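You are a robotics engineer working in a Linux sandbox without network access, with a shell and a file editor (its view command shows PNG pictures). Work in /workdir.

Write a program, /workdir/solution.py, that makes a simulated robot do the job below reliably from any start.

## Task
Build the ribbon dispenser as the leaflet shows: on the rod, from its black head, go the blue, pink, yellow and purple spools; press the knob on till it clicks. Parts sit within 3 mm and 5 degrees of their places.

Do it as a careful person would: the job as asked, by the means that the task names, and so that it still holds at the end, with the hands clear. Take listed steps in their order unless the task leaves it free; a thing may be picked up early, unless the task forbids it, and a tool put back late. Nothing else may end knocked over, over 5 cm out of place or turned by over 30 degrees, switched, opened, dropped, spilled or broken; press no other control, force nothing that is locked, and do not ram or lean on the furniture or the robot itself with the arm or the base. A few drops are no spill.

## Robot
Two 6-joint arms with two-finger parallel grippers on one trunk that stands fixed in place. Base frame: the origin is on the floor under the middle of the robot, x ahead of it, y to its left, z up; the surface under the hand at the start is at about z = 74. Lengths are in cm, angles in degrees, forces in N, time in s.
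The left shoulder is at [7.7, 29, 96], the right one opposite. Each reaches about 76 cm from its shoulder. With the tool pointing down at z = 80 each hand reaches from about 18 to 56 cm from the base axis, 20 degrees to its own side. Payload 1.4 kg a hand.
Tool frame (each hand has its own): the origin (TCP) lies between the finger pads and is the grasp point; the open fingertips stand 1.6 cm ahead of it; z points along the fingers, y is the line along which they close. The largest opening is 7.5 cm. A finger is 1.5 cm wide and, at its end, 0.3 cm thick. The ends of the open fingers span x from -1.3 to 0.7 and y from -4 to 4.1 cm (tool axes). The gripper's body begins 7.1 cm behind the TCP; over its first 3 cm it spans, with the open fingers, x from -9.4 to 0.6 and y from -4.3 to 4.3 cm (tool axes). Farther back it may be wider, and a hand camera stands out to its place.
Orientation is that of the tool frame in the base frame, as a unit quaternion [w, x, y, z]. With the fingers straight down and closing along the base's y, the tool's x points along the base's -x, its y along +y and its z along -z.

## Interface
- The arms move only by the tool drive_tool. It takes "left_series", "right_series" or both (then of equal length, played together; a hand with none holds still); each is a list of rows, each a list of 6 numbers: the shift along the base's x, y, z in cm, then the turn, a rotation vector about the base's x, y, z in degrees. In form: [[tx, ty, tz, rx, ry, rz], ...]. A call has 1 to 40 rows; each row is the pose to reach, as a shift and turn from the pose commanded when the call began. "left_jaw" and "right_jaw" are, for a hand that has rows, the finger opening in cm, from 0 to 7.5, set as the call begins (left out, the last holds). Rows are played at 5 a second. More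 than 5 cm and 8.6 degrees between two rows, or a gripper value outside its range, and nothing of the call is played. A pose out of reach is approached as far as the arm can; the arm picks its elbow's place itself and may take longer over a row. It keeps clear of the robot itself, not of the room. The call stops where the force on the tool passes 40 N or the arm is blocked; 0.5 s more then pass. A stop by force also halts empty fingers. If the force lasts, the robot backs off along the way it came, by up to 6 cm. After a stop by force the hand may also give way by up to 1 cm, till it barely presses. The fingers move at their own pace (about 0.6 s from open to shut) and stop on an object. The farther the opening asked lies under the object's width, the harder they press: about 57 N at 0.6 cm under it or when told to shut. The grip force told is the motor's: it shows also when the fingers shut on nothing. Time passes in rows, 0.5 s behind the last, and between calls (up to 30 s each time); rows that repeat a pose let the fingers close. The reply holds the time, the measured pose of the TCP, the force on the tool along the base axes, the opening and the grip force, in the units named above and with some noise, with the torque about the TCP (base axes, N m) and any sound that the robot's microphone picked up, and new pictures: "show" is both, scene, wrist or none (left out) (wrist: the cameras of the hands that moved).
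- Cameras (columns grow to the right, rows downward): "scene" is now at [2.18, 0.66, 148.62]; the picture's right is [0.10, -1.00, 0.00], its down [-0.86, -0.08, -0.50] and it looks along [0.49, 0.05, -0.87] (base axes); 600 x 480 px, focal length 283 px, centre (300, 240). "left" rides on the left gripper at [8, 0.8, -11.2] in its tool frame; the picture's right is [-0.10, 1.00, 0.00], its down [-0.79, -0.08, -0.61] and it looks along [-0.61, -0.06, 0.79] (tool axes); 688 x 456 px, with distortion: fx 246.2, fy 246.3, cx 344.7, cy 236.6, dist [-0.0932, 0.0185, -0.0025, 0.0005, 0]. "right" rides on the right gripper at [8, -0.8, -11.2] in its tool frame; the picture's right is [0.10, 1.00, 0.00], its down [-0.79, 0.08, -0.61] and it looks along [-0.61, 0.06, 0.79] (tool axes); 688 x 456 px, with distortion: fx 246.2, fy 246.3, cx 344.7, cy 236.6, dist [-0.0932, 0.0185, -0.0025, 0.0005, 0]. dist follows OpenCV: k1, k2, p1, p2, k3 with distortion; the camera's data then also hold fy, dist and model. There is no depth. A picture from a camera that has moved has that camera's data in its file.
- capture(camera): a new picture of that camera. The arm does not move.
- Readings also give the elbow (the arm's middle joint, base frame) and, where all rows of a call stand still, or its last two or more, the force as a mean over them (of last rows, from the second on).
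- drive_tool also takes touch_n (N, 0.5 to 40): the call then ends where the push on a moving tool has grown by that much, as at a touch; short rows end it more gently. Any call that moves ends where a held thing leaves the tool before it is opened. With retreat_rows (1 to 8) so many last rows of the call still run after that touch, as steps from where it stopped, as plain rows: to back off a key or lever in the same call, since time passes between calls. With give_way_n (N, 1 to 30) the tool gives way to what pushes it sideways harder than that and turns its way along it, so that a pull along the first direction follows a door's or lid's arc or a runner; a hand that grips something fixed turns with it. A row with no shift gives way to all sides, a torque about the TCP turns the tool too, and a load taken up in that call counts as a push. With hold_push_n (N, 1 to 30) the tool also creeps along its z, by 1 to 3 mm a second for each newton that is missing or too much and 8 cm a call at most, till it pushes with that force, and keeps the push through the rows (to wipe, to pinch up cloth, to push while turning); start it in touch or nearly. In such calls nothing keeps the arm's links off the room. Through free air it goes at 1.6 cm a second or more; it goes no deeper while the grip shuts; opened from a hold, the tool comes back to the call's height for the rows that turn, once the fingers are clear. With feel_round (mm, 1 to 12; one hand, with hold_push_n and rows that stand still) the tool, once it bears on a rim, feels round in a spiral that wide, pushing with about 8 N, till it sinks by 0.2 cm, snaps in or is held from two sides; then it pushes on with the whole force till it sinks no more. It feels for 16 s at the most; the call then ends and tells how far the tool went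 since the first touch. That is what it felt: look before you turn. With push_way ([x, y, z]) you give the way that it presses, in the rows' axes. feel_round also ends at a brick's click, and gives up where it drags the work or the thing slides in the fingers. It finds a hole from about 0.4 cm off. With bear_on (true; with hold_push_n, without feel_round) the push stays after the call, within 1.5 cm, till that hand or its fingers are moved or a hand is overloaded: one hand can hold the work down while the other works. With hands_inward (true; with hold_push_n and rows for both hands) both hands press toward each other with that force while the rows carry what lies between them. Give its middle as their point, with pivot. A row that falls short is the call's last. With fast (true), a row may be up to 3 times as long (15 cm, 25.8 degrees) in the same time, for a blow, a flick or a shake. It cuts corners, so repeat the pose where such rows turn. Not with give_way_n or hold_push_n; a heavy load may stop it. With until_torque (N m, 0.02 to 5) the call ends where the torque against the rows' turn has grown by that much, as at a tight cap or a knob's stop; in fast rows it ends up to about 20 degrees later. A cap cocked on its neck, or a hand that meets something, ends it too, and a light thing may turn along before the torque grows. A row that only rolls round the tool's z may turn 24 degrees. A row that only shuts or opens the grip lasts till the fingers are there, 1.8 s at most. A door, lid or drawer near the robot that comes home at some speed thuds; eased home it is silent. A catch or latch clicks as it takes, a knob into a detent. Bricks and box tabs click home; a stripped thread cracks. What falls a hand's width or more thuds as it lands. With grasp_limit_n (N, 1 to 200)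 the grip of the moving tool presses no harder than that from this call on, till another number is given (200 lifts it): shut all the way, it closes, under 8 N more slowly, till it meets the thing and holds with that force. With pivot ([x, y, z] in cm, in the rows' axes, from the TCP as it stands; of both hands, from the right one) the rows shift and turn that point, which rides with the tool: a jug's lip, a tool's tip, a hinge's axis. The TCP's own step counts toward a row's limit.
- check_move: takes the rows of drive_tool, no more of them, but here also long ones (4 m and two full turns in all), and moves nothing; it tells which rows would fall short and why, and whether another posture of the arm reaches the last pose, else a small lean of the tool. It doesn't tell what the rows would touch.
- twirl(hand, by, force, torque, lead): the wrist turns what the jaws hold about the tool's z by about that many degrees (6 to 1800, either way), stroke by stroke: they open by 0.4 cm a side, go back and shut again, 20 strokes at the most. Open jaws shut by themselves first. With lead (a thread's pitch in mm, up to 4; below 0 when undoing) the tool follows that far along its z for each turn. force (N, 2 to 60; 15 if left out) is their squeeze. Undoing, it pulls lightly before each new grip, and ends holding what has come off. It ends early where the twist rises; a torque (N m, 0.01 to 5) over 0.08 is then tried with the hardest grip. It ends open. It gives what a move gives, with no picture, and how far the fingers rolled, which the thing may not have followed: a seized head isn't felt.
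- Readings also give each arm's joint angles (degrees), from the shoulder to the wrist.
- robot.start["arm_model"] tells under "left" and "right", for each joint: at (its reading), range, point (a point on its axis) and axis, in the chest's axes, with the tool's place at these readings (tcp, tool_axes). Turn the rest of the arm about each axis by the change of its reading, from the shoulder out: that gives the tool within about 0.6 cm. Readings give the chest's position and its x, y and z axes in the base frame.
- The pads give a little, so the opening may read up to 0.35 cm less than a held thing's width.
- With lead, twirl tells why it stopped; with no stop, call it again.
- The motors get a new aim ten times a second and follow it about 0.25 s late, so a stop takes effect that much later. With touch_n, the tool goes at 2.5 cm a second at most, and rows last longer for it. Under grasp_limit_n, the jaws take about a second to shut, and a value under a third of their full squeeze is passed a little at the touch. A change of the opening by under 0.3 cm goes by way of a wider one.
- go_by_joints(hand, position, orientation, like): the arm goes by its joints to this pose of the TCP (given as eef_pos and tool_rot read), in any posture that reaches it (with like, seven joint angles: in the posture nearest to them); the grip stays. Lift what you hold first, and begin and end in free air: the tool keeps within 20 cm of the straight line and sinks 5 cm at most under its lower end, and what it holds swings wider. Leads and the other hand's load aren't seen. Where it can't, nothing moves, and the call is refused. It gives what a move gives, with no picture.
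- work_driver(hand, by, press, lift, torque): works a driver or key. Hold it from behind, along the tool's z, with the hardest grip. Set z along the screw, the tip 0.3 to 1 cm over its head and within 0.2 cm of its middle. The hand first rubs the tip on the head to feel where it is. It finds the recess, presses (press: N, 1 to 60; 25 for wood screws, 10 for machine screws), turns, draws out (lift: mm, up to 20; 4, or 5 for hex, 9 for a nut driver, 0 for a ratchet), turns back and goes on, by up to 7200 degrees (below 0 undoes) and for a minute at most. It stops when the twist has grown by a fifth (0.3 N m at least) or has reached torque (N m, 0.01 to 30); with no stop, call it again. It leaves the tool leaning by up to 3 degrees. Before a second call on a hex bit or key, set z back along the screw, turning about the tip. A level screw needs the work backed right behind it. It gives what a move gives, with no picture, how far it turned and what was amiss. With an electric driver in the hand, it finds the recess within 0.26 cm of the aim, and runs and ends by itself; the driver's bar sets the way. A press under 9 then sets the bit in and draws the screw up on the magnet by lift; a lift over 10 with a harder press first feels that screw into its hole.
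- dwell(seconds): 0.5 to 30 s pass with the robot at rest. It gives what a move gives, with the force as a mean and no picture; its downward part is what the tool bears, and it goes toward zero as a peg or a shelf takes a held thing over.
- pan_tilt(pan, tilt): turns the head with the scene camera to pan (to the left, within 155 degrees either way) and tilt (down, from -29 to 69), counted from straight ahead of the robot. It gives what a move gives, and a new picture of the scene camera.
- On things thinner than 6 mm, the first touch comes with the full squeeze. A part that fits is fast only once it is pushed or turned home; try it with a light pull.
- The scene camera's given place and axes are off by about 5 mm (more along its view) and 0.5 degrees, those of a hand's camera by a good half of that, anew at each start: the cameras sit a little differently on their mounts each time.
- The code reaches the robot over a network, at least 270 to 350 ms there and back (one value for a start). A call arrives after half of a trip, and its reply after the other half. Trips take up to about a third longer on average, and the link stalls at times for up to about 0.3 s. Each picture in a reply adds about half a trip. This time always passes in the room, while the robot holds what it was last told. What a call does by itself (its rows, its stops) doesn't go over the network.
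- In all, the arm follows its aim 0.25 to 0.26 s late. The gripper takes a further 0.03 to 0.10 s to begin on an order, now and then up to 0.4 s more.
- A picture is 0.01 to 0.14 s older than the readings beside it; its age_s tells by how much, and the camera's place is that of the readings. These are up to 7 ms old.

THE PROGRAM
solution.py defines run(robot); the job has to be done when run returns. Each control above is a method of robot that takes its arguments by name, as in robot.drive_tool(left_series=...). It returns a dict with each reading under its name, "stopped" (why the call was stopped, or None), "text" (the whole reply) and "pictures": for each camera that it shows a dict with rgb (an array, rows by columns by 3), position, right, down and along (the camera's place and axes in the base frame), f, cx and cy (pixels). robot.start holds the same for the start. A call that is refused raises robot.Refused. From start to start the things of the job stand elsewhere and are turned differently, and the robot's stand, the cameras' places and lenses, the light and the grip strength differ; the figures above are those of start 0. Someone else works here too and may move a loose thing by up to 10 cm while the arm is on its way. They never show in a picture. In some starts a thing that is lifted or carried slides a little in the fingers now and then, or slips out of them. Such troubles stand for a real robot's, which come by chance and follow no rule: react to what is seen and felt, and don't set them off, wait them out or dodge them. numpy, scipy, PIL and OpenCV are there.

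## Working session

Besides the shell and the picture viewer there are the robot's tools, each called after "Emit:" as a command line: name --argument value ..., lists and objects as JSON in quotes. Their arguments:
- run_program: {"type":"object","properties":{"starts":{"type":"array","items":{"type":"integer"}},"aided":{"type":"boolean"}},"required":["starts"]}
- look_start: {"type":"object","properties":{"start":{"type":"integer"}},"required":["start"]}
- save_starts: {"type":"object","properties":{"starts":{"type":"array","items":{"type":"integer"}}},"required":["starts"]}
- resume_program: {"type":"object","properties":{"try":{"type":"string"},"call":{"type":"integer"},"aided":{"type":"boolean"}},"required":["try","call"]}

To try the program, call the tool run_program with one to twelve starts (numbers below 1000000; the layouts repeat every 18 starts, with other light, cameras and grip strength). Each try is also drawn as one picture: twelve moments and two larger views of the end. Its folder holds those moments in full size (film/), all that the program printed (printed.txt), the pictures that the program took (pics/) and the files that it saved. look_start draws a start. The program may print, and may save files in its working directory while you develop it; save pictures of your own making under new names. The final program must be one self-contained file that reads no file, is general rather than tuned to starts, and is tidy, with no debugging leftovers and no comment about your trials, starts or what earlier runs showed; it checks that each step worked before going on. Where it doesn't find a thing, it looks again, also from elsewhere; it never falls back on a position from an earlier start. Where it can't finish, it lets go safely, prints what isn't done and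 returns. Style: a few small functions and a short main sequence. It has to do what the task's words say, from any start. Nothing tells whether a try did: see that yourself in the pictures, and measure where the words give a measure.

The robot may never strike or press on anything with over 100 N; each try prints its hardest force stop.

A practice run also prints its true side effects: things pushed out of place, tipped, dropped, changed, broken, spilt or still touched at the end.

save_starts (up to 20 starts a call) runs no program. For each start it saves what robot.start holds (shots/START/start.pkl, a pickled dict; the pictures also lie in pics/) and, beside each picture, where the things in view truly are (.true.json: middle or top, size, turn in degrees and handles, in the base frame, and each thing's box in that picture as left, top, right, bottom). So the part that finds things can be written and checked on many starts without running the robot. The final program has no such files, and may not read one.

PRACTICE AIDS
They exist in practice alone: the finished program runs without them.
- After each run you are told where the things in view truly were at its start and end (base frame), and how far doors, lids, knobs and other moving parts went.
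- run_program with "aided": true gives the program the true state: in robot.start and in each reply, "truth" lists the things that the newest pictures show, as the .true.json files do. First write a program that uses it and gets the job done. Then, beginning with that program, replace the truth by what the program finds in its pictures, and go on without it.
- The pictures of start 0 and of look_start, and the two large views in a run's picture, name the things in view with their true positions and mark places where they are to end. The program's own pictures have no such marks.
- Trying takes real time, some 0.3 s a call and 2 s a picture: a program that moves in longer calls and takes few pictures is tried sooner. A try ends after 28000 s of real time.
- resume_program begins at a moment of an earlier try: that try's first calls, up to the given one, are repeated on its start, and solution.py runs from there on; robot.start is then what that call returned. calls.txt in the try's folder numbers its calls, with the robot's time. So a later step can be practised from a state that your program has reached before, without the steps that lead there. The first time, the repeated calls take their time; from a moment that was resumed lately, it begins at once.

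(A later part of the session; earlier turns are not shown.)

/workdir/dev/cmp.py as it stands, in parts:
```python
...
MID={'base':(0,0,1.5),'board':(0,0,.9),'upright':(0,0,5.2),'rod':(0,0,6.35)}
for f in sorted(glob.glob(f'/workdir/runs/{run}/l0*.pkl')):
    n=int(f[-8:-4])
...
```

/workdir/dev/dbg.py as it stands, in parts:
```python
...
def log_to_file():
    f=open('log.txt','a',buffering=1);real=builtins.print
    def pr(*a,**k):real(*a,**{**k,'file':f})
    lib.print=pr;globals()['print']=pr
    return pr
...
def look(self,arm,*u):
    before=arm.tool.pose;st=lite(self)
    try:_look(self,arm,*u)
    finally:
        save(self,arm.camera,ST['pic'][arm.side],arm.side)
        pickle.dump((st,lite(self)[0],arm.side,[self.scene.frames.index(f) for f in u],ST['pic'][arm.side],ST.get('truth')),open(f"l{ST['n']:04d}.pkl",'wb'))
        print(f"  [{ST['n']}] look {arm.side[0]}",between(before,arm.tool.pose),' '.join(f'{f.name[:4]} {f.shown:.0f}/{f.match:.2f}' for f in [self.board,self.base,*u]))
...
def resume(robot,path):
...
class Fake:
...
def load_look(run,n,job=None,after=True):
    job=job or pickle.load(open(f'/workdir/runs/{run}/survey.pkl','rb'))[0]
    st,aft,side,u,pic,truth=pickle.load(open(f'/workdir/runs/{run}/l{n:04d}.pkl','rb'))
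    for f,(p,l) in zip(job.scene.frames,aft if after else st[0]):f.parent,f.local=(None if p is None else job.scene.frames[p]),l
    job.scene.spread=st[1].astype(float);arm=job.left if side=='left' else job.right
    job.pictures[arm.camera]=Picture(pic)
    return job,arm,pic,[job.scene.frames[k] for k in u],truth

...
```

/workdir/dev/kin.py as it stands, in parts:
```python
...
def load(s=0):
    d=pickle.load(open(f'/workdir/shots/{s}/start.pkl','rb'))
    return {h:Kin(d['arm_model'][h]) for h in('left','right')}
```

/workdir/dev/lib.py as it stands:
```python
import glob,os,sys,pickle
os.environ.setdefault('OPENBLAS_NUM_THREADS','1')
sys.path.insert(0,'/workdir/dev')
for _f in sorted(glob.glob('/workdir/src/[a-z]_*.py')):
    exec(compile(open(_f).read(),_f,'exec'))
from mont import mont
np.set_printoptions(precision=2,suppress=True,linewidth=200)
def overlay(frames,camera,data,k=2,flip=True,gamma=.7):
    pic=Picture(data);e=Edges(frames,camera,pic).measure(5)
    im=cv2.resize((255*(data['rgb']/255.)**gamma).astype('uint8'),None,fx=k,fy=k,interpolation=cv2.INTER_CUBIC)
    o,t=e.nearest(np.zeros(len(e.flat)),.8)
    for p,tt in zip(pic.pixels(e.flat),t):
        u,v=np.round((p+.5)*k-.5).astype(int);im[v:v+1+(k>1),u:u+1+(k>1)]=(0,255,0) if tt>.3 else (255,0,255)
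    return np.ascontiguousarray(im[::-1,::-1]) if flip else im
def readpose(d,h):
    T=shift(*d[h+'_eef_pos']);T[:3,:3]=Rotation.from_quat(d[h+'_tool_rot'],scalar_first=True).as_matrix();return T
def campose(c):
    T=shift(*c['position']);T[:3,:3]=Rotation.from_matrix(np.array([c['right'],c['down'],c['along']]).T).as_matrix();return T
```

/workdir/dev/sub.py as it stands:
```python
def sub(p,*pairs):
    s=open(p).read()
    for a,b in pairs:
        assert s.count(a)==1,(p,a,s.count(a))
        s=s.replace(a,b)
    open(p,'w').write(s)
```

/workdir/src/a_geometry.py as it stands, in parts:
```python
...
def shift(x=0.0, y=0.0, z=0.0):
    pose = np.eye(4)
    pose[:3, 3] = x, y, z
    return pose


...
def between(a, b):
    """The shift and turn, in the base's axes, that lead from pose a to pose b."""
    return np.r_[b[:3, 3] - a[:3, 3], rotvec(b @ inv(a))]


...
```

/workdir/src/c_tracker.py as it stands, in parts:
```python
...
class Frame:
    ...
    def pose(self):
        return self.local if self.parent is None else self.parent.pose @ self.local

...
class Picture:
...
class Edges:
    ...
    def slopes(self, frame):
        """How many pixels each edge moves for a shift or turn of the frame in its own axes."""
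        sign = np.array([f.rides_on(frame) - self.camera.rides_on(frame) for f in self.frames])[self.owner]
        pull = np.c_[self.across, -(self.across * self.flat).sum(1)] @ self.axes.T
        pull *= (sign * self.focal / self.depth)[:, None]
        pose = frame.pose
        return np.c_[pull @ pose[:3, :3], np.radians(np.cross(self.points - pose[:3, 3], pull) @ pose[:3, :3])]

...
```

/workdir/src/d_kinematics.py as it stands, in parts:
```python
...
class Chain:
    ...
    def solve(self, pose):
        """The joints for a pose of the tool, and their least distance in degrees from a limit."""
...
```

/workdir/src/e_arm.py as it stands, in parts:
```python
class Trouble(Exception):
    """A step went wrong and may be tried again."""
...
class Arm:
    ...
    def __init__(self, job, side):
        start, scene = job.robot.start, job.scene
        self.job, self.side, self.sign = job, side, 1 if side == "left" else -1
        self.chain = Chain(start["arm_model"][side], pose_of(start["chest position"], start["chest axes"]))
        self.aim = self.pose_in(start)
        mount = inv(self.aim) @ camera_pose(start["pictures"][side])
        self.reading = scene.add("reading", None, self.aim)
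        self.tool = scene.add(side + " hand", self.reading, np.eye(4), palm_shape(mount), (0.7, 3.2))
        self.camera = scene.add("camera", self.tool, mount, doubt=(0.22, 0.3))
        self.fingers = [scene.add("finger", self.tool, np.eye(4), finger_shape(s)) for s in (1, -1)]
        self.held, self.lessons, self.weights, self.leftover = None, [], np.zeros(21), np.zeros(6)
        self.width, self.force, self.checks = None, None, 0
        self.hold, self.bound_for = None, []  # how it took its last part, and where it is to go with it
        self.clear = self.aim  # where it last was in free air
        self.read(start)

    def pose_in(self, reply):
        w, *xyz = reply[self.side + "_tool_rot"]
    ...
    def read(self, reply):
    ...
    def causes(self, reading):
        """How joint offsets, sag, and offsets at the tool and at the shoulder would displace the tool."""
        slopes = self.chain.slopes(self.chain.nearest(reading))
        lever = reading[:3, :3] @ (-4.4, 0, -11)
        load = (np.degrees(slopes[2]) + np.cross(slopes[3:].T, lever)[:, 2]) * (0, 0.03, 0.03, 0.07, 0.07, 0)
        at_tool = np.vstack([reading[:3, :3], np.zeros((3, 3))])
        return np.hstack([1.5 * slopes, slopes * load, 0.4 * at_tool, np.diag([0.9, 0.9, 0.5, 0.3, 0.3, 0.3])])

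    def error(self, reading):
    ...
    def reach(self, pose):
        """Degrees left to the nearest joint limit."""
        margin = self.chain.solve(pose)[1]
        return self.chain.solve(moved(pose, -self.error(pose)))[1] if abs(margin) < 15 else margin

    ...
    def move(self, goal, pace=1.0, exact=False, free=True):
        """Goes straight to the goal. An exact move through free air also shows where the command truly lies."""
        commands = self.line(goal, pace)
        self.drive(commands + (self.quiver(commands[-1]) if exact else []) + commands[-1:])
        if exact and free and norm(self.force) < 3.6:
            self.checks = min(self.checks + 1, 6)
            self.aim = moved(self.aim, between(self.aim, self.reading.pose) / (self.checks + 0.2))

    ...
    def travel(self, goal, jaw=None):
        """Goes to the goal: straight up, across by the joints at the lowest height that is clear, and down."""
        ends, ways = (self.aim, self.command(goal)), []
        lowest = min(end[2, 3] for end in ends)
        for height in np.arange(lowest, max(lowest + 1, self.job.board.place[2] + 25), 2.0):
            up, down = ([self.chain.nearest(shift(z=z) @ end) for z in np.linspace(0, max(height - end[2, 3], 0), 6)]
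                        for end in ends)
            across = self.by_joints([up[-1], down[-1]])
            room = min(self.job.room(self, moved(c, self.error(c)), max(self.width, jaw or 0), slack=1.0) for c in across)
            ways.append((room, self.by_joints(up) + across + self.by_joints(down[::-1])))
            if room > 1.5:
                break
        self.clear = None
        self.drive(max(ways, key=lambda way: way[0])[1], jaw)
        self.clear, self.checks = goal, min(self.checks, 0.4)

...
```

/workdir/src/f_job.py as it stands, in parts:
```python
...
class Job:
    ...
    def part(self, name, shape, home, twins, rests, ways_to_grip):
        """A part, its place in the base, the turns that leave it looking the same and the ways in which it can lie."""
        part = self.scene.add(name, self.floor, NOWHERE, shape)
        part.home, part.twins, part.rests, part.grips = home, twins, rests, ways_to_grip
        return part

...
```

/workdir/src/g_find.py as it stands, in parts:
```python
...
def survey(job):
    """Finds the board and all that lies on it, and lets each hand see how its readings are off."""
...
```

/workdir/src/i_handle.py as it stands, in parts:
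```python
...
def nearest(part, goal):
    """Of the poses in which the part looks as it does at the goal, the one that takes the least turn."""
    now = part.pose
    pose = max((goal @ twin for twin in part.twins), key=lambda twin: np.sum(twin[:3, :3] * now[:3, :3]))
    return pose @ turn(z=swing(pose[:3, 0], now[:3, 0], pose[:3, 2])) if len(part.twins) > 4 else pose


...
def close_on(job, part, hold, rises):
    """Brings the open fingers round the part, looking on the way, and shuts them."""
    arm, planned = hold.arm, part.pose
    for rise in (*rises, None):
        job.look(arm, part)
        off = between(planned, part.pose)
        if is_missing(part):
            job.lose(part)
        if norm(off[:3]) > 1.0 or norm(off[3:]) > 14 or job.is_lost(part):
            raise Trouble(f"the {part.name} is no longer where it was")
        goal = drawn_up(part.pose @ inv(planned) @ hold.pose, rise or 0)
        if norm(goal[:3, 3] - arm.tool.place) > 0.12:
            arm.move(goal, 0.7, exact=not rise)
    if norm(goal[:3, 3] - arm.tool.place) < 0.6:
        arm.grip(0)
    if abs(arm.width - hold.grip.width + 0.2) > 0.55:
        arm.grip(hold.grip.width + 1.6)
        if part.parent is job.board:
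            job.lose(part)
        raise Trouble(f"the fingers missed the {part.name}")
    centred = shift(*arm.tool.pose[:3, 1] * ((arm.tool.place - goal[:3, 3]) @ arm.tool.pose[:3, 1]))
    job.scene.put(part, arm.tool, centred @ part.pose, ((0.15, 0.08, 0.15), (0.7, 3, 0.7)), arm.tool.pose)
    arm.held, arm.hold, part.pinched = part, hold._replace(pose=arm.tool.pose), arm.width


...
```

View /workdir/v.png

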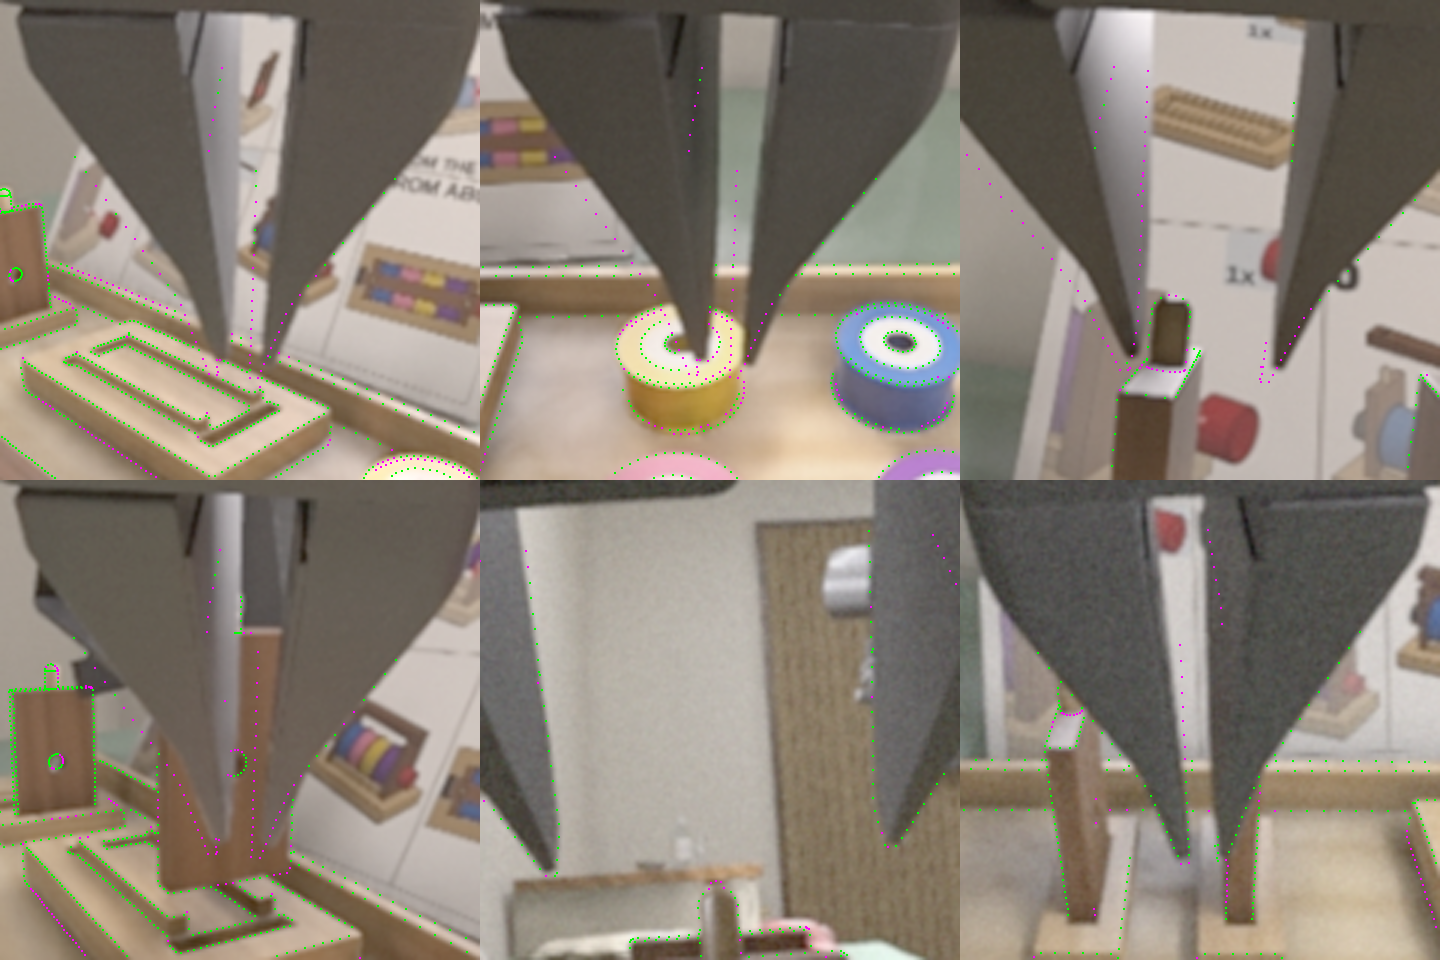

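```bash
cd /workdir && ls shots | tr '\n' ' '; cat > /tmp/t.py <<'E'
import sys;sys.path.insert(0,'dev')
from dbg import *
ims=[]
for s in sorted(map(int,os.listdir('shots'))):
    st=pickle.load(open(f'shots/{s}/start.pkl','rb'));job=Job(Fake(st));out=[]
    for a in job.arms:
        m=a.camera.local;P=Picture(st['pictures'][a.side])
        job.scene.fit(a.camera,P,[a.camera],tries=12)
        tip=between(inv(m),inv(a.camera.local))[:3]
        out.append(f"{between(m,a.camera.local)[:3]} {' '.join('%.0f/%.2f'%(f.shown,f.match) for f in a.fingers)}")
        ims.append((min(f.match for f in a.fingers),overlay(job.scene.frames,a.camera,st['pictures'][a.side])[200:560,440:940]))
    print(s,*out,sep=' | ')
ims=[i for _,i in sorted(ims,key=lambda x:x[0])[:6]]
cv2.imwrite('v.png',np.vstack([np.hstack(ims[:3]),np.hstack(ims[3:])])[...,::-1])
E
python3 /tmp/t.py | tr -s ' ' | sed 's/0\././g'
```

```text
0 1 10 11 12 13 14 15 16 17 2 3 4 5 6 7 8 9 0 | [.13 .08 .02] 55/.50 53/.54 | [ .33 .05 -.16] 54/.57 56/.53
1 | [-.04 .17 .08] 56/.40 54/.56 | [-.02 .13 -.1 ] 53/.58 55/.51
2 | [ .01 -.09 .29] 57/.43 55/.56 | [.15 .2 .03] 54/.47 56/.51
3 | [-.01 .18 .32] 57/.50 54/.56 | [-.24 -.09 .01] 53/.58 55/.54
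4 | [-.03 -.09 .1 ] 55/.51 53/.57 | [ .18 -.06 .2 ] 55/.57 57/.50
5 | [-.05 .03 -.04] 55/.52 53/.58 | [ .5 -.19 -.42] 53/.53 55/.55
6 | [ .42 .24 -.2 ] 56/.52 54/.49 | [-.31 -.06 .55] 53/.55 57/.51
7 | [-.39 -.16 .31] 56/.52 54/.55 | [-.25 -.09 -.1 ] 53/.54 55/.55
8 | [ .1 -.04 -.22] 55/.50 53/.54 | [-.12 -.16 -.13] 53/.55 55/.54
9 | [-.66 -.03 .05] 55/.47 53/.56 | [-.14 .01 .24] 54/.55 56/.53
10 | [.09 .08 .15] 56/.52 54/.55 | [-.03 .12 .07] 53/.53 55/.53
11 | [-.23 -.08 .37] 54/.54 54/.56 | [-.21 .25 .51] 55/.54 55/.54
12 | [-.64 .21 .35] 55/.50 52/.54 | [-.04 .12 -.21] 53/.58 55/.53
13 | [ .66 .11 -.42] 56/.46 54/.57 | [-.15 . -.01] 53/.55 55/.52
14 | [-.05 -.26 -.16] 55/.54 53/.59 | [-.23 .23 .39] 54/.56 55/.53
15 | [-.25 -.12 -.27] 55/.55 53/.58 | [-.44 .11 .28] 53/.56 55/.53
16 | [ .05 .28 -.18] 55/.48 53/.55 | [-.27 -.01 .08] 53/.57 55/.54
17 | [-.01 .19 .24] 56/.47 54/.57 | [.06 .3 .12] 54/.54 56/.53
```

View /workdir/v.png

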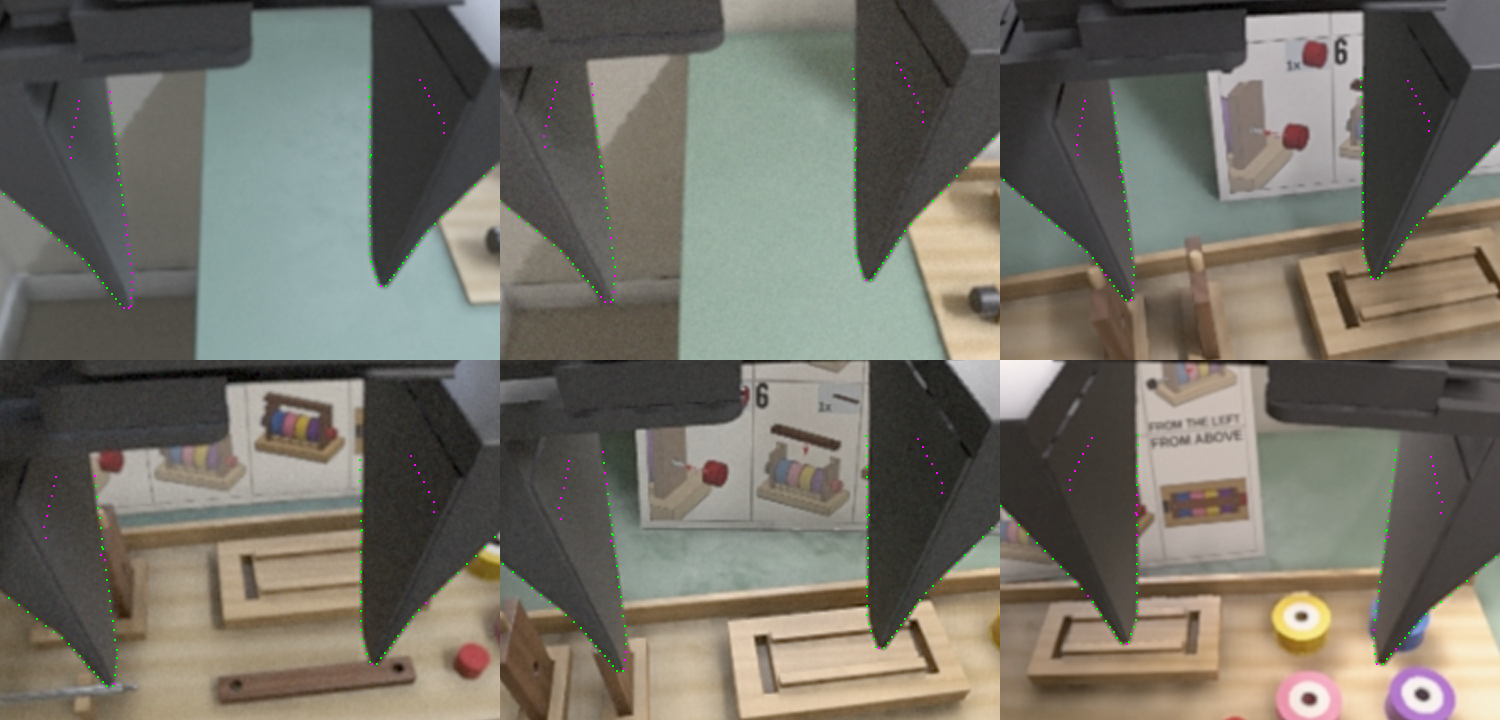

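```bash
cd /workdir && cat > /tmp/e.py <<'E'
import sys;sys.path.insert(0,'dev')
from sub import sub
sub('src/e_arm.py',('doubt=(0.22, 0.3)','doubt=(0.3, 0.3)'),
('''        self.read(start)
''','''        self.read(start)
        scene.fit(self.camera, Picture(start["pictures"][side]), [self.camera], tries=12)  # on its own fingers
'''))
E
python3 /tmp/e.py; cat > solution.py <<'E'
import sys; sys.path.insert(0,"/workdir/dev")
import dbg
from dbg import *
def run(robot):
    P=builtins.print;log_to_file()
    job=Job(robot);survey(job);a=job.right
    old=resume(None,'/workdir/runs/027_start2/step0.pkl');old,b,*_=load_look('027_start2',16,old)
    g=b.tool.pose
    for k,d in enumerate([(-2,-2,1),(0,0,1),(0,0,0),(-2,-2,0),(-8,-3,0),(-8,-3,-3),(-8,3,-3),(-8,3,1),(0,0,1)]):
        if k:a.move(shift(*d)@g,exact=k>2)
        else:a.travel(shift(*d)@g,2.6)
        job.look(a);r=robot.dwell(seconds=.5)
        P(d,np.round(r['right_joint angles']).astype(int),a.chain.nearest(a.reading.pose).round().astype(int)[1:4],between(a.reading.pose,a.tool.pose).round(1),'%.2f'%job.board.match)
    P(robot.capture(camera='right').keys())
E
```

```text
(no output)
```

Emit:
run_program --starts '[2]' --aided true

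```text
start 2: the program ran to its end; ended at 136 s after 42 calls; force stops 0; side effects: rd upright1 is still touched; picture: runs/033_start2/film.png
truly, at the start (base frame, cm): dispenser upright middle [50.0, 6.5, 80.0], turned -90.0 degrees; dispenser upright middle [50.0, 12.5, 80.0], turned -90.0 degrees; blue ribbon spool middle [51.0, -35.0, 75.9], turned -90.0 degrees; pink ribbon spool middle [42.5, -26.0, 75.9], turned -90.0 degrees; yellow ribbon spool middle [51.0, -26.0, 75.9], turned -90.0 degrees; purple ribbon spool middle [42.5, -35.0, 75.9], turned -90.0 degrees; steel spool rod middle [40.7, 13.1, 76.6], turned 0.0 degrees; dispenser handle middle [40.5, -8.0, 75.2], turned -90.0 degrees; red rod knob middle [40.5, -20.0, 75.5], turned -90.0 degrees; dispenser base middle [50.0, -10.0, 76.1], turned -90.0 degrees; ribbon project board middle [46.5, -10.0, 75.5], turned -90.0 degrees
truly, at the end (base frame, cm): dispenser upright middle [50.0, 6.5, 80.0], turned -90.0 degrees; dispenser upright middle [50.0, 11.7, 80.0], turned -90.0 degrees; blue ribbon spool middle [51.0, -35.0, 75.9], turned -90.0 degrees; pink ribbon spool middle [42.5, -26.0, 75.9], turned -90.0 degrees; yellow ribbon spool middle [51.0, -26.0, 75.9], turned -90.0 degrees; purple ribbon spool middle [42.5, -35.0, 75.9], turned -90.0 degrees; steel spool rod middle [40.7, 13.1, 76.6], turned 0.0 degrees; dispenser handle middle [40.5, -8.0, 75.2], turned -90.0 degrees; red rod knob middle [40.5, -20.0, 75.5], turned -90.0 degrees; ribbon project board middle [46.5, -10.0, 75.5], turned -90.0 degrees; dispenser base middle [50.0, -10.0, 76.1], turned -90.0 degrees; dispenser leaflet middle [70.0, -1.2, 87.3], turned -86.0 degrees
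(-2, -2, 1) [ 51  55   0  61  34 125  31] [55 61 34] [-0.8  0.7  0.1  7.2 -1.3 -3. ] 0.68
(0, 0, 1) [ 50  65   0  39  44 125  31] [65 38 44] [-1.1  0.5 -0.1  7.  -1.1 -2.7] 0.71
(0, 0, 0) [ 50  66   0  39  42 125  31] [66 39 42] [-1.1  0.5  0.   7.1 -1.2 -2.8] 0.70
(-2, -2, 0) [ 50  55   0  60  32 125  31] [56 60 32] [-1.   0.7  0.1  7.1 -1.1 -2.5] 0.74
(-8, -3, 0) [ 55  44   0  80  27 128  36] [44 80 27] [-0.9  0.8  0.   7.2 -0.9 -3. ] 0.61
(-8, -3, -3) [ 55  47   0  82  22 128  36] [47 82 22] [-0.9  0.8  0.   7.2 -0.8 -3. ] 0.57
(-8, 3, -3) [ 59  60   0  57  36 130  40] [60 57 36] [-0.9  0.7 -0.3  7.1 -0.4 -3. ] 0.58
(-8, 3, 1) [ 59  58   0  52  43 130  40] [58 52 43] [-1.   0.8 -0.2  7.2 -0.5 -2.9] 0.66
(0, 0, 1) [ 50  65   0  38  44 125  31] [65 39 44] [-1.1  0.4 -0.   7.1 -1.1 -2.6] 0.70
dict_keys(['stopped', 'text', 'taken', 'truth', 'pictures'])
```

```bash
cd /workdir && cat > /tmp/gp.py <<'E'
import sys;sys.path.insert(0,'dev')
from dbg import *
from scipy.optimize import minimize
if not os.path.exists('/tmp/gp.pkl'):
  D=[]
  for run in sys.argv[1:]:
    job=resume(None,f'runs/{run}/step0.pkl');S={'left':[],'right':[]}
    for f in sorted(glob.glob(f'runs/{run}/l0*.pkl')):
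        job,a,pic,u,truth=load_look(run,int(f[-8:-4]),job)
        r=a.reading.pose;q=a.chain.nearest(r)
        if all(abs(q-o[0]).max()>7 for o in S[a.side]):
            S[a.side].append((q,r,between(r,a.tool.pose),a.chain.slopes(q),job.board.place))
    D+=list(S.values())
  pickle.dump(D,open('/tmp/gp.pkl','wb'))
D=pickle.load(open('/tmp/gp.pkl','rb'))
def feats(q,r,e,J,b):
    lever=r[:3,:3]@(-4.4,0,-11);load=np.degrees(J[2])+np.cross(J[3:].T,lever)[:,2]
    R=r[:3,:3];O=np.zeros((3,3))
    yaw=np.r_[np.radians(np.cross(Z,r[:3,3]-b)),Z]
    return np.hstack([J,J*load,np.vstack([R,O]),np.vstack([O,R]),np.eye(6),yaw[:,None]])
names='j0 j1 j2 j3 j4 j5 s1 s2 s3 s4 tool toolrot xy z rot yaw'.split()
idx=[0,1,2,3,4,5,-1,6,7,8,9,-1,10,10,10,11,11,11,12,12,13,14,14,14,15]
F=[(np.array([feats(*o) for o in S]),np.array([o[2] for o in S])) for S in D]
def nll(p):
    s=np.r_[np.exp(p[:-2]),0][idx];n=np.repeat(np.exp(p[-2:]),3);T=0
    for A,E in F:
        B=(A*s/n[:,None]).reshape(-1,len(s));y=(E/n).ravel();M=B.T@B+np.eye(len(s));w=np.linalg.solve(M,B.T@y)
        T+=.5*(y@y-w@M@w)+.5*np.linalg.slogdet(M)[1]+len(E)*np.log(n).sum()
    return T
def seq(p):
    s=np.r_[np.exp(p[:-2]),0][idx];n=np.repeat(np.exp(p[-2:]),3);out=[];far=[]
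    for A,E in F:
        for k in range(2,len(E)):
            B=(A[:k]*s/n[:,None]).reshape(-1,len(s));w=np.linalg.solve(B.T@B+np.eye(len(s)),B.T@(E[:k]/n).ravel())
            R=E-(A*s)@w;out.append((norm(R[k,:3]),norm((R[k]-R[k-1])[:3])))
            if k==2:far.append(norm(R[2:,:3],axis=1).max())
    print('rms',np.sqrt(np.mean(np.square(out),0)),'max',np.max(out,0),'after survey',np.round(far,1))
p0=np.log([1.5]*6+[.03,.03,.07,.07,.4,.01,.9,.5,.3,.01,.1,.25]);print([len(S) for S in D],nll(p0));seq(p0)
p0[[11,15]]=-1
r=minimize(nll,p0,method='L-BFGS-B');print(r.fun,*[f'{n} {v:.3f}' for n,v in zip(names+['np','nr'],np.exp(r.x))]);seq(r.x)
E
python3 /tmp/gp.py 026_start5 026_start7 026_start10 027_start1 027_start2 027_start3 027_start13
```

```text
[21, 35, 23, 35, 23, 32, 10, 38, 6, 4, 7, 3, 14, 16] -1662.7615239599688
rms [0.3  0.31] max [2.11 2.08] after survey [1.2 2.1 0.6 1.1 0.8 0.9 0.8 1.4 0.6 2.1 0.9 0.5 1.3 0.8]
-1802.7615378554403 j0 0.278 j1 0.035 j2 0.509 j3 1.987 j4 1.178 j5 3.094 s1 0.012 s2 0.009 s3 0.055 s4 0.088 tool 0.278 toolrot 0.179 xy 0.714 z 0.378 rot 0.549 yaw 0.255 np 0.103 nr 0.198
rms [0.26 0.27] max [1.56 1.55] after survey [1.  1.6 0.5 0.9 0.7 0.7 0.5 0.8 0.5 1.6 0.7 0.4 1.2 0.6]
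```

```bash
cd /workdir && cat > /tmp/e.py <<'E'
import sys;sys.path.insert(0,'dev')
from sub import sub
sub('src/e_arm.py',('(0, 0.03, 0.03, 0.07, 0.07, 0)','(0, 0.012, 0.012, 0.06, 0.08, 0)'),
('''        return np.hstack([1.5 * slopes, slopes * load, 0.4 * at_tool, np.diag([0.9, 0.9, 0.5, 0.3, 0.3, 0.3])])
''','''        return np.hstack([slopes * (0.3, 0.2, 0.5, 2, 1.5, 3), slopes * load, 0.25 * at_tool,
                          np.diag([0.7, 0.7, 0.4, 0.5, 0.5, 0.5])])
'''),
('key=lambda way: way[0])[1], jaw)','key=lambda way: way[0])[1] + [self.chain.pose(down[0])] * 3, jaw)'))
sub('src/i_handle.py',('''        if norm(goal[:3, 3] - arm.tool.place) > 0.12:
''','''        if arm.reach(goal) < -0.5:
            raise Trouble(f"the {part.name} is out of reach")
        if norm(goal[:3, 3] - arm.tool.place) > 0.12:
'''))
E
python3 /tmp/e.py; dev/go "troubles=4"
```

```text
(no output)
```

Emit:
run_program --starts '[1,2,3,13]' --aided true

```text
start 1: the program ran to its end; ended at 791 s after 200 calls; force stops 0; side effects: none; picture: runs/034_start1/film.png
truly, at the start (base frame, cm): dispenser upright middle [55.0, 6.5, 80.0], turned -90.0 degrees; dispenser upright middle [55.0, 12.5, 80.0], turned -90.0 degrees; blue ribbon spool middle [56.0, -35.0, 75.9], turned -90.0 degrees; pink ribbon spool middle [47.5, -26.0, 75.9], turned -90.0 degrees; yellow ribbon spool middle [56.0, -26.0, 75.9], turned -90.0 degrees; purple ribbon spool middle [47.5, -35.0, 75.9], turned -90.0 degrees; steel spool rod middle [45.7, 13.1, 76.6], turned 0.0 degrees; dispenser handle middle [45.5, -8.0, 75.2], turned -90.0 degrees; red rod knob middle [45.5, -20.0, 75.5], turned -90.0 degrees; dispenser base middle [55.0, -10.0, 76.1], turned -90.0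 degrees; ribbon project board middle [51.5, -10.0, 75.5], turned -90.0 degrees; red napkin middle [46.4, -59.5, 75.7], its own corners [[52.9, -49.8, 74.5], [48.7, -56.4, 74.0], [38.7, -69.0, 74.1], [50.9, -58.3, 77.8]], 28% lying open; dispenser leaflet middle [74.7, -13.8, 87.3], turned -93.0 degrees
truly, at the end (base frame, cm): dispenser upright middle [55.0, -3.9, 80.6], turned -91.0 degrees; dispenser upright middle [55.0, -16.1, 80.6], turned -89.0 degrees; blue ribbon spool middle [55.0, -5.8, 79.7], turned 0.0 degrees; pink ribbon spool middle [55.0, -8.6, 79.7], turned 0.0 degrees; yellow ribbon spool middle [55.0, -11.4, 79.7], turned 0.0 degrees; purple ribbon spool middle [47.5, -35.0, 75.9], turned -90.0 degrees; steel spool rod middle [45.7, 13.1, 76.6], turned 0.0 degrees; dispenser handle middle [45.5, -8.0, 75.2], turned -90.0 degrees; red rod knob middle [45.5, -20.0, 75.5], turned -90.0 degrees; red napkin middle [46.4, -59.5, 75.7], its own corners [[52.9, -49.8, 74.5], [48.7, -56.4, 74.0], [38.7, -69.0, 74.1], [50.9, -58.3, 77.8]], 28% lying open

start 2: the program ran to its end; ended at 1231 s after 366 calls; force stops 0; side effects: rd knob is still touched; picture: runs/034_start2/film.png
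truly, at the start (base frame, cm): dispenser upright middle [50.0, 6.5, 80.0], turned -90.0 degrees; dispenser upright middle [50.0, 12.5, 80.0], turned -90.0 degrees; blue ribbon spool middle [51.0, -35.0, 75.9], turned -90.0 degrees; pink ribbon spool middle [42.5, -26.0, 75.9], turned -90.0 degrees; yellow ribbon spool middle [51.0, -26.0, 75.9], turned -90.0 degrees; purple ribbon spool middle [42.5, -35.0, 75.9], turned -90.0 degrees; steel spool rod middle [40.7, 13.1, 76.6], turned 0.0 degrees; dispenser handle middle [40.5, -8.0, 75.2], turned -90.0 degrees; red rod knob middle [40.5, -20.0, 75.5], turned -90.0 degrees; dispenser base middle [50.0, -10.0, 76.1], turned -90.0 degrees; ribbon project board middle [46.5, -10.0, 75.5], turned -90.0 degrees
truly, at the end (base frame, cm): dispenser upright middle [50.0, -3.8, 80.6], turned -90.0 degrees; dispenser upright middle [50.0, -16.0, 80.6], turned -90.0 degrees; blue ribbon spool middle [50.0, -5.8, 79.7], turned 0.0 degrees; pink ribbon spool middle [50.0, -8.6, 79.7], turned 0.0 degrees; yellow ribbon spool middle [50.0, -11.4, 79.7], turned 0.0 degrees; purple ribbon spool middle [50.0, -14.2, 79.7], turned 180.0 degrees; steel spool rod middle [50.0, -9.6, 79.6], turned 0.0 degrees; dispenser handle middle [40.5, -8.0, 75.2], turned -90.0 degrees; red rod knob middle [49.9, -19.6, 79.7], turned 1.0 degrees; dispenser base middle [50.0, -10.0, 76.1], turned -90.0 degrees; ribbon project board middle [46.5, -10.0, 75.5], turned -90.0 degrees; dispenser leaflet middle [70.0, -1.2, 87.3], turned -86.0 degrees; red napkin middle [41.4, -59.5, 75.7], its own corners [[47.9, -49.8, 74.5], [43.7, -56.4, 74.0], [33.7, -69.0, 74.1], [45.9, -58.3, 77.8]], 28% lying open; folded cream t-shirt middle [61.6, -58.8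, 75.0], turned -91.0 degrees; folded cream t-shirt middle [62.3, -59.3, 77.1], turned -89.0 degrees

start 3: the program ran to its end; ended at 292 s after 64 calls; force stops 0; side effects: none; picture: runs/034_start3/film.png
truly, at the start (base frame, cm): dispenser upright middle [50.0, 16.5, 80.0], turned -90.0 degrees; dispenser upright middle [50.0, 22.5, 80.0], turned -90.0 degrees; blue ribbon spool middle [51.0, -25.0, 75.9], turned -90.0 degrees; pink ribbon spool middle [42.5, -16.0, 75.9], turned -90.0 degrees; yellow ribbon spool middle [51.0, -16.0, 75.9], turned -90.0 degrees; purple ribbon spool middle [42.5, -25.0, 75.9], turned -90.0 degrees; steel spool rod middle [40.7, 23.1, 76.6], turned 0.0 degrees; dispenser handle middle [40.5, 2.0, 75.2], turned -90.0 degrees; red rod knob middle [31.1, 5.0, 74.9], turned 178.0 degrees; red napkin middle [41.4, -49.5, 75.7], its own corners [[47.9, -39.8, 74.5], [43.7, -46.4, 74.0], [33.7, -59.0, 74.1], [45.9, -48.3, 77.8]], 28% lying open; ribbon project board middle [46.5, 0.0, 75.5], turned -90.0 degrees; dispenser base middle [50.0, 0.0, 76.1], turned -90.0 degrees; folded cream t-shirt middle [62.3, -49.3, 77.1], turned -89.0 degrees; folded cream t-shirt middle [61.6, -48.8, 75.0], turned -91.0 degrees
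truly, at the end (base frame, cm): dispenser upright middle [50.0, 16.5, 80.0], turned -90.0 degrees; dispenser upright middle [55.6, 19.6, 79.6], turned -90.0 degrees; blue ribbon spool middle [51.0, -25.0, 75.9], turned -90.0 degrees; pink ribbon spool middle [42.5, -16.0, 75.9], turned -90.0 degrees; yellow ribbon spool middle [51.0, -16.0, 75.9], turned -90.0 degrees; purple ribbon spool middle [42.5, -25.0, 75.9], turned -90.0 degrees; steel spool rod middle [40.7, 23.1, 76.6], turned 0.0 degrees; dispenser handle middle [40.5, 2.0, 75.2], turned -90.0 degrees; red rod knob middle [31.1, 5.0, 74.9], turned 178.0 degrees; ribbon project board middle [46.5, 0.0, 75.5], turned -90.0 degrees; dispenser base middle [50.0, 0.0, 76.1], turned -90.0 degrees; red napkin middle [41.4, -49.5, 75.7], its own corners [[47.9, -39.8, 74.5], [43.7, -46.4, 74.0], [33.7, -59.0, 74.1], [45.9, -48.3, 77.8]], 28% lying open; dispenser leaflet middle [74.9, -10.5, 87.3], turned -83.0 degrees; folded cream t-shirt middle [62.3, -49.3, 77.1], turned -89.0 degrees; folded cream t-shirt middle [61.6, -48.8, 75.0], turned -91.0 degrees

start 13: the program ran to its end; ended at 1164 s after 341 calls; force stops 0; side effects: none; picture: runs/034_start13/film.png
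truly, at the start (base frame, cm): dispenser upright middle [40.0, 26.5, 80.0], turned -90.0 degrees; dispenser upright middle [40.0, 32.5, 80.0], turned -90.0 degrees; blue ribbon spool middle [41.0, -15.0, 75.9], turned -90.0 degrees; pink ribbon spool middle [32.5, -6.0, 75.9], turned -90.0 degrees; yellow ribbon spool middle [41.0, -6.0, 75.9], turned -90.0 degrees; purple ribbon spool middle [32.5, -15.0, 75.9], turned -90.0 degrees; steel spool rod middle [30.7, 33.1, 76.6], turned 0.0 degrees; dispenser handle middle [21.3, 22.6, 74.6], turned 86.0 degrees; red rod knob middle [30.5, 0.0, 75.5], turned -90.0 degrees; ribbon project board middle [36.5, 10.0, 75.5], turned -90.0 degrees; dispenser base middle [40.0, 10.0, 76.1], turned -90.0 degrees; dispenser leaflet middle [62.2, 1.8, 87.3], turned -93.0 degrees; red napkin middle [31.4, -39.5, 75.7], its own corners [[38.0, -29.8, 74.5], [33.7, -36.4, 74.0], [23.7, -49.0, 74.1], [35.9, -38.3, 77.8]], 28% lying open
truly, at the end (base frame, cm): dispenser upright middle [40.0, 16.1, 80.6], turned -90.0 degrees; dispenser upright middle [40.0, 3.9, 80.6], turned -90.0 degrees; blue ribbon spool middle [40.0, 14.1, 79.7], turned 0.0 degrees; pink ribbon spool middle [40.0, 11.4, 79.7], turned 180.0 degrees; yellow ribbon spool middle [40.0, 8.5, 79.7], turned 180.0 degrees; purple ribbon spool middle [40.0, 5.8, 79.7], turned 180.0 degrees; steel spool rod middle [39.9, 10.4, 79.6], turned 0.0 degrees; dispenser handle middle [39.9, 10.0, 85.0], turned -90.0 degrees; red rod knob middle [39.9, 2.5, 79.6], turned 0.0 degrees; red napkin middle [31.4, -39.5, 75.7], its own corners [[38.0, -29.8, 74.5], [33.7, -36.4, 74.0], [23.7, -49.0, 74.1], [35.9, -38.3, 77.8]], 28% lying open; folded cream t-shirt middle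 [52.3, -39.3, 77.1], turned -89.0 degrees; folded cream t-shirt middle [51.7, -38.8, 75.0], turned -91.0 degrees; ribbon project board middle [36.5, 10.0, 75.5], turned -90.0 degrees; dispenser base middle [40.0, 10.0, 76.1], turned -90.0 degrees
```

```bash
cd /workdir; cat > dev/s2 <<'E'
#!/bin/bash
# short summary: troubles, follow-ups that moved something, last step and gauge
for r in "$@"; do echo "== $r"; /workdir/dev/sm $r | grep -vE "^==|\[0 0 0 0 0 0\]|heard: snap" | awk '/STEP/{split($0,a," ");s=s" "a[2]":"a[6];l=$0;next} /GAUGE/{g++;G=$0;next} /reach/{if(r++>2)next} {print} END{print s;print l;print g" x "G}'; done
E
chmod +x dev/s2; dev/s2 034_start{1,2,3,13}
```

```text
== 034_start1
164: FOLLOW blue spool 141 .01 .75 [-1.53 -4.3 -.04 -.41 -.04 .2]
166:set_spool: the blue spool is no longer where it was
281:set_spool: there is no way to grip the purple spool
289:set_spool: there is no way to grip the purple spool
296:set_spool: there is no way to grip the purple spool
303:set_spool: there is no way to grip the purple spool
304:GAVE UP
 0:13 1:61 2:94 3:129 4:159 5:187
279:STEP 5 set_spool True call 187 t675 cpu150 peg-6.01 peg6.30 bl4.22 pi1.55 ye-1.45 | R-6.1 bl4.2 pi1.4 ye-1.4
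 x 
== 034_start2
63: [19] drive_tool ['stopped in row 12 (left hand): the held thing left the tool; the commanded pose is now the measured one']
65:set_upright: the upright slipped out of the fingers
207: [128] drive_tool ['stopped in row 16 (right hand): the held thing left the tool; the commanded pose is now the measured one']
209:set_spool: the blue spool slipped out of the fingers
302: [198] drive_tool ['stopped in row 20 (right hand): the held thing left the tool; the commanded pose is now the measured one']
304:set_spool: the yellow spool slipped out of the fingers
363: [241] drive_tool ['stopped in row 31 (right hand): the held thing left the tool; the commanded pose is now the measured one']
365:set_spool: the purple spool slipped out of the fingers
546:set_knob: the rod is no longer where it was
547:GAVE UP
 0:13 1:83 2:119 3:162 4:190 5:234 6:277 7:292 8:347
522:STEP 8 set_rod True call 347 t1158 cpu240 peg-5.97 peg5.82 bl3.97 pi1.34 ye-1.55 pu-4.12 ro6.70 | R-6.0 bl4.2 pi1.4 ye-1.4 pu-
2 x 437:GAUGE [4.26, 1.38, -1.44, -4.3] R-6.1 bl4.3 pi1.4 ye-1.4 pu-4.2
== 034_start3
60: [18] drive_tool ['heard: thud', 'stopped in row 18 (left hand): the held thing left the tool; the commanded pose is now the me
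62:set_upright: the upright slipped out of the fingers
90:set_upright: the upright is no longer where it was
118:set_upright: the upright is no longer where it was
132:set_upright: the upright is no longer where it was
160:set_upright: the upright is no longer where it was
161:GAVE UP
 0:12
52:STEP 0 survey True call 12 t84 cpu43 | 
 x 
== 034_start13
228: FOLLOW base 94 .29 .29 [.01 .01 .02 .1 .01 .06]
254: FOLLOW purple spool 153 .01 .74 [-2.17 6.11 .04 .48 -.11 .21]
256:set_spool: the purple spool is no longer where it was
371: FOLLOW base 16 .03 .04 [.01 .02 0 .03 -.26 -.33]
499:The dispenser is built.
 0:13 1:45 2:79 3:106 4:131 5:159 6:196 7:211 8:258 9:290 10:293 11:332 12:335
492:STEP 12 space_spools True call 335 t1145 cpu228 peg-6.04 peg6.10 bl4.08 pi1.44 ye-1.46 pu-4.18 ro6.69 kn-7.45 ha.06 | L-6.1 bl
4 x 491:GAUGE [4.08, 1.44, -1.46, -4.18] L-6.1 bl4.1 pi1.4 ye-1.5 pu-4.2 l rod.4 andle.0 knob-7.5
```

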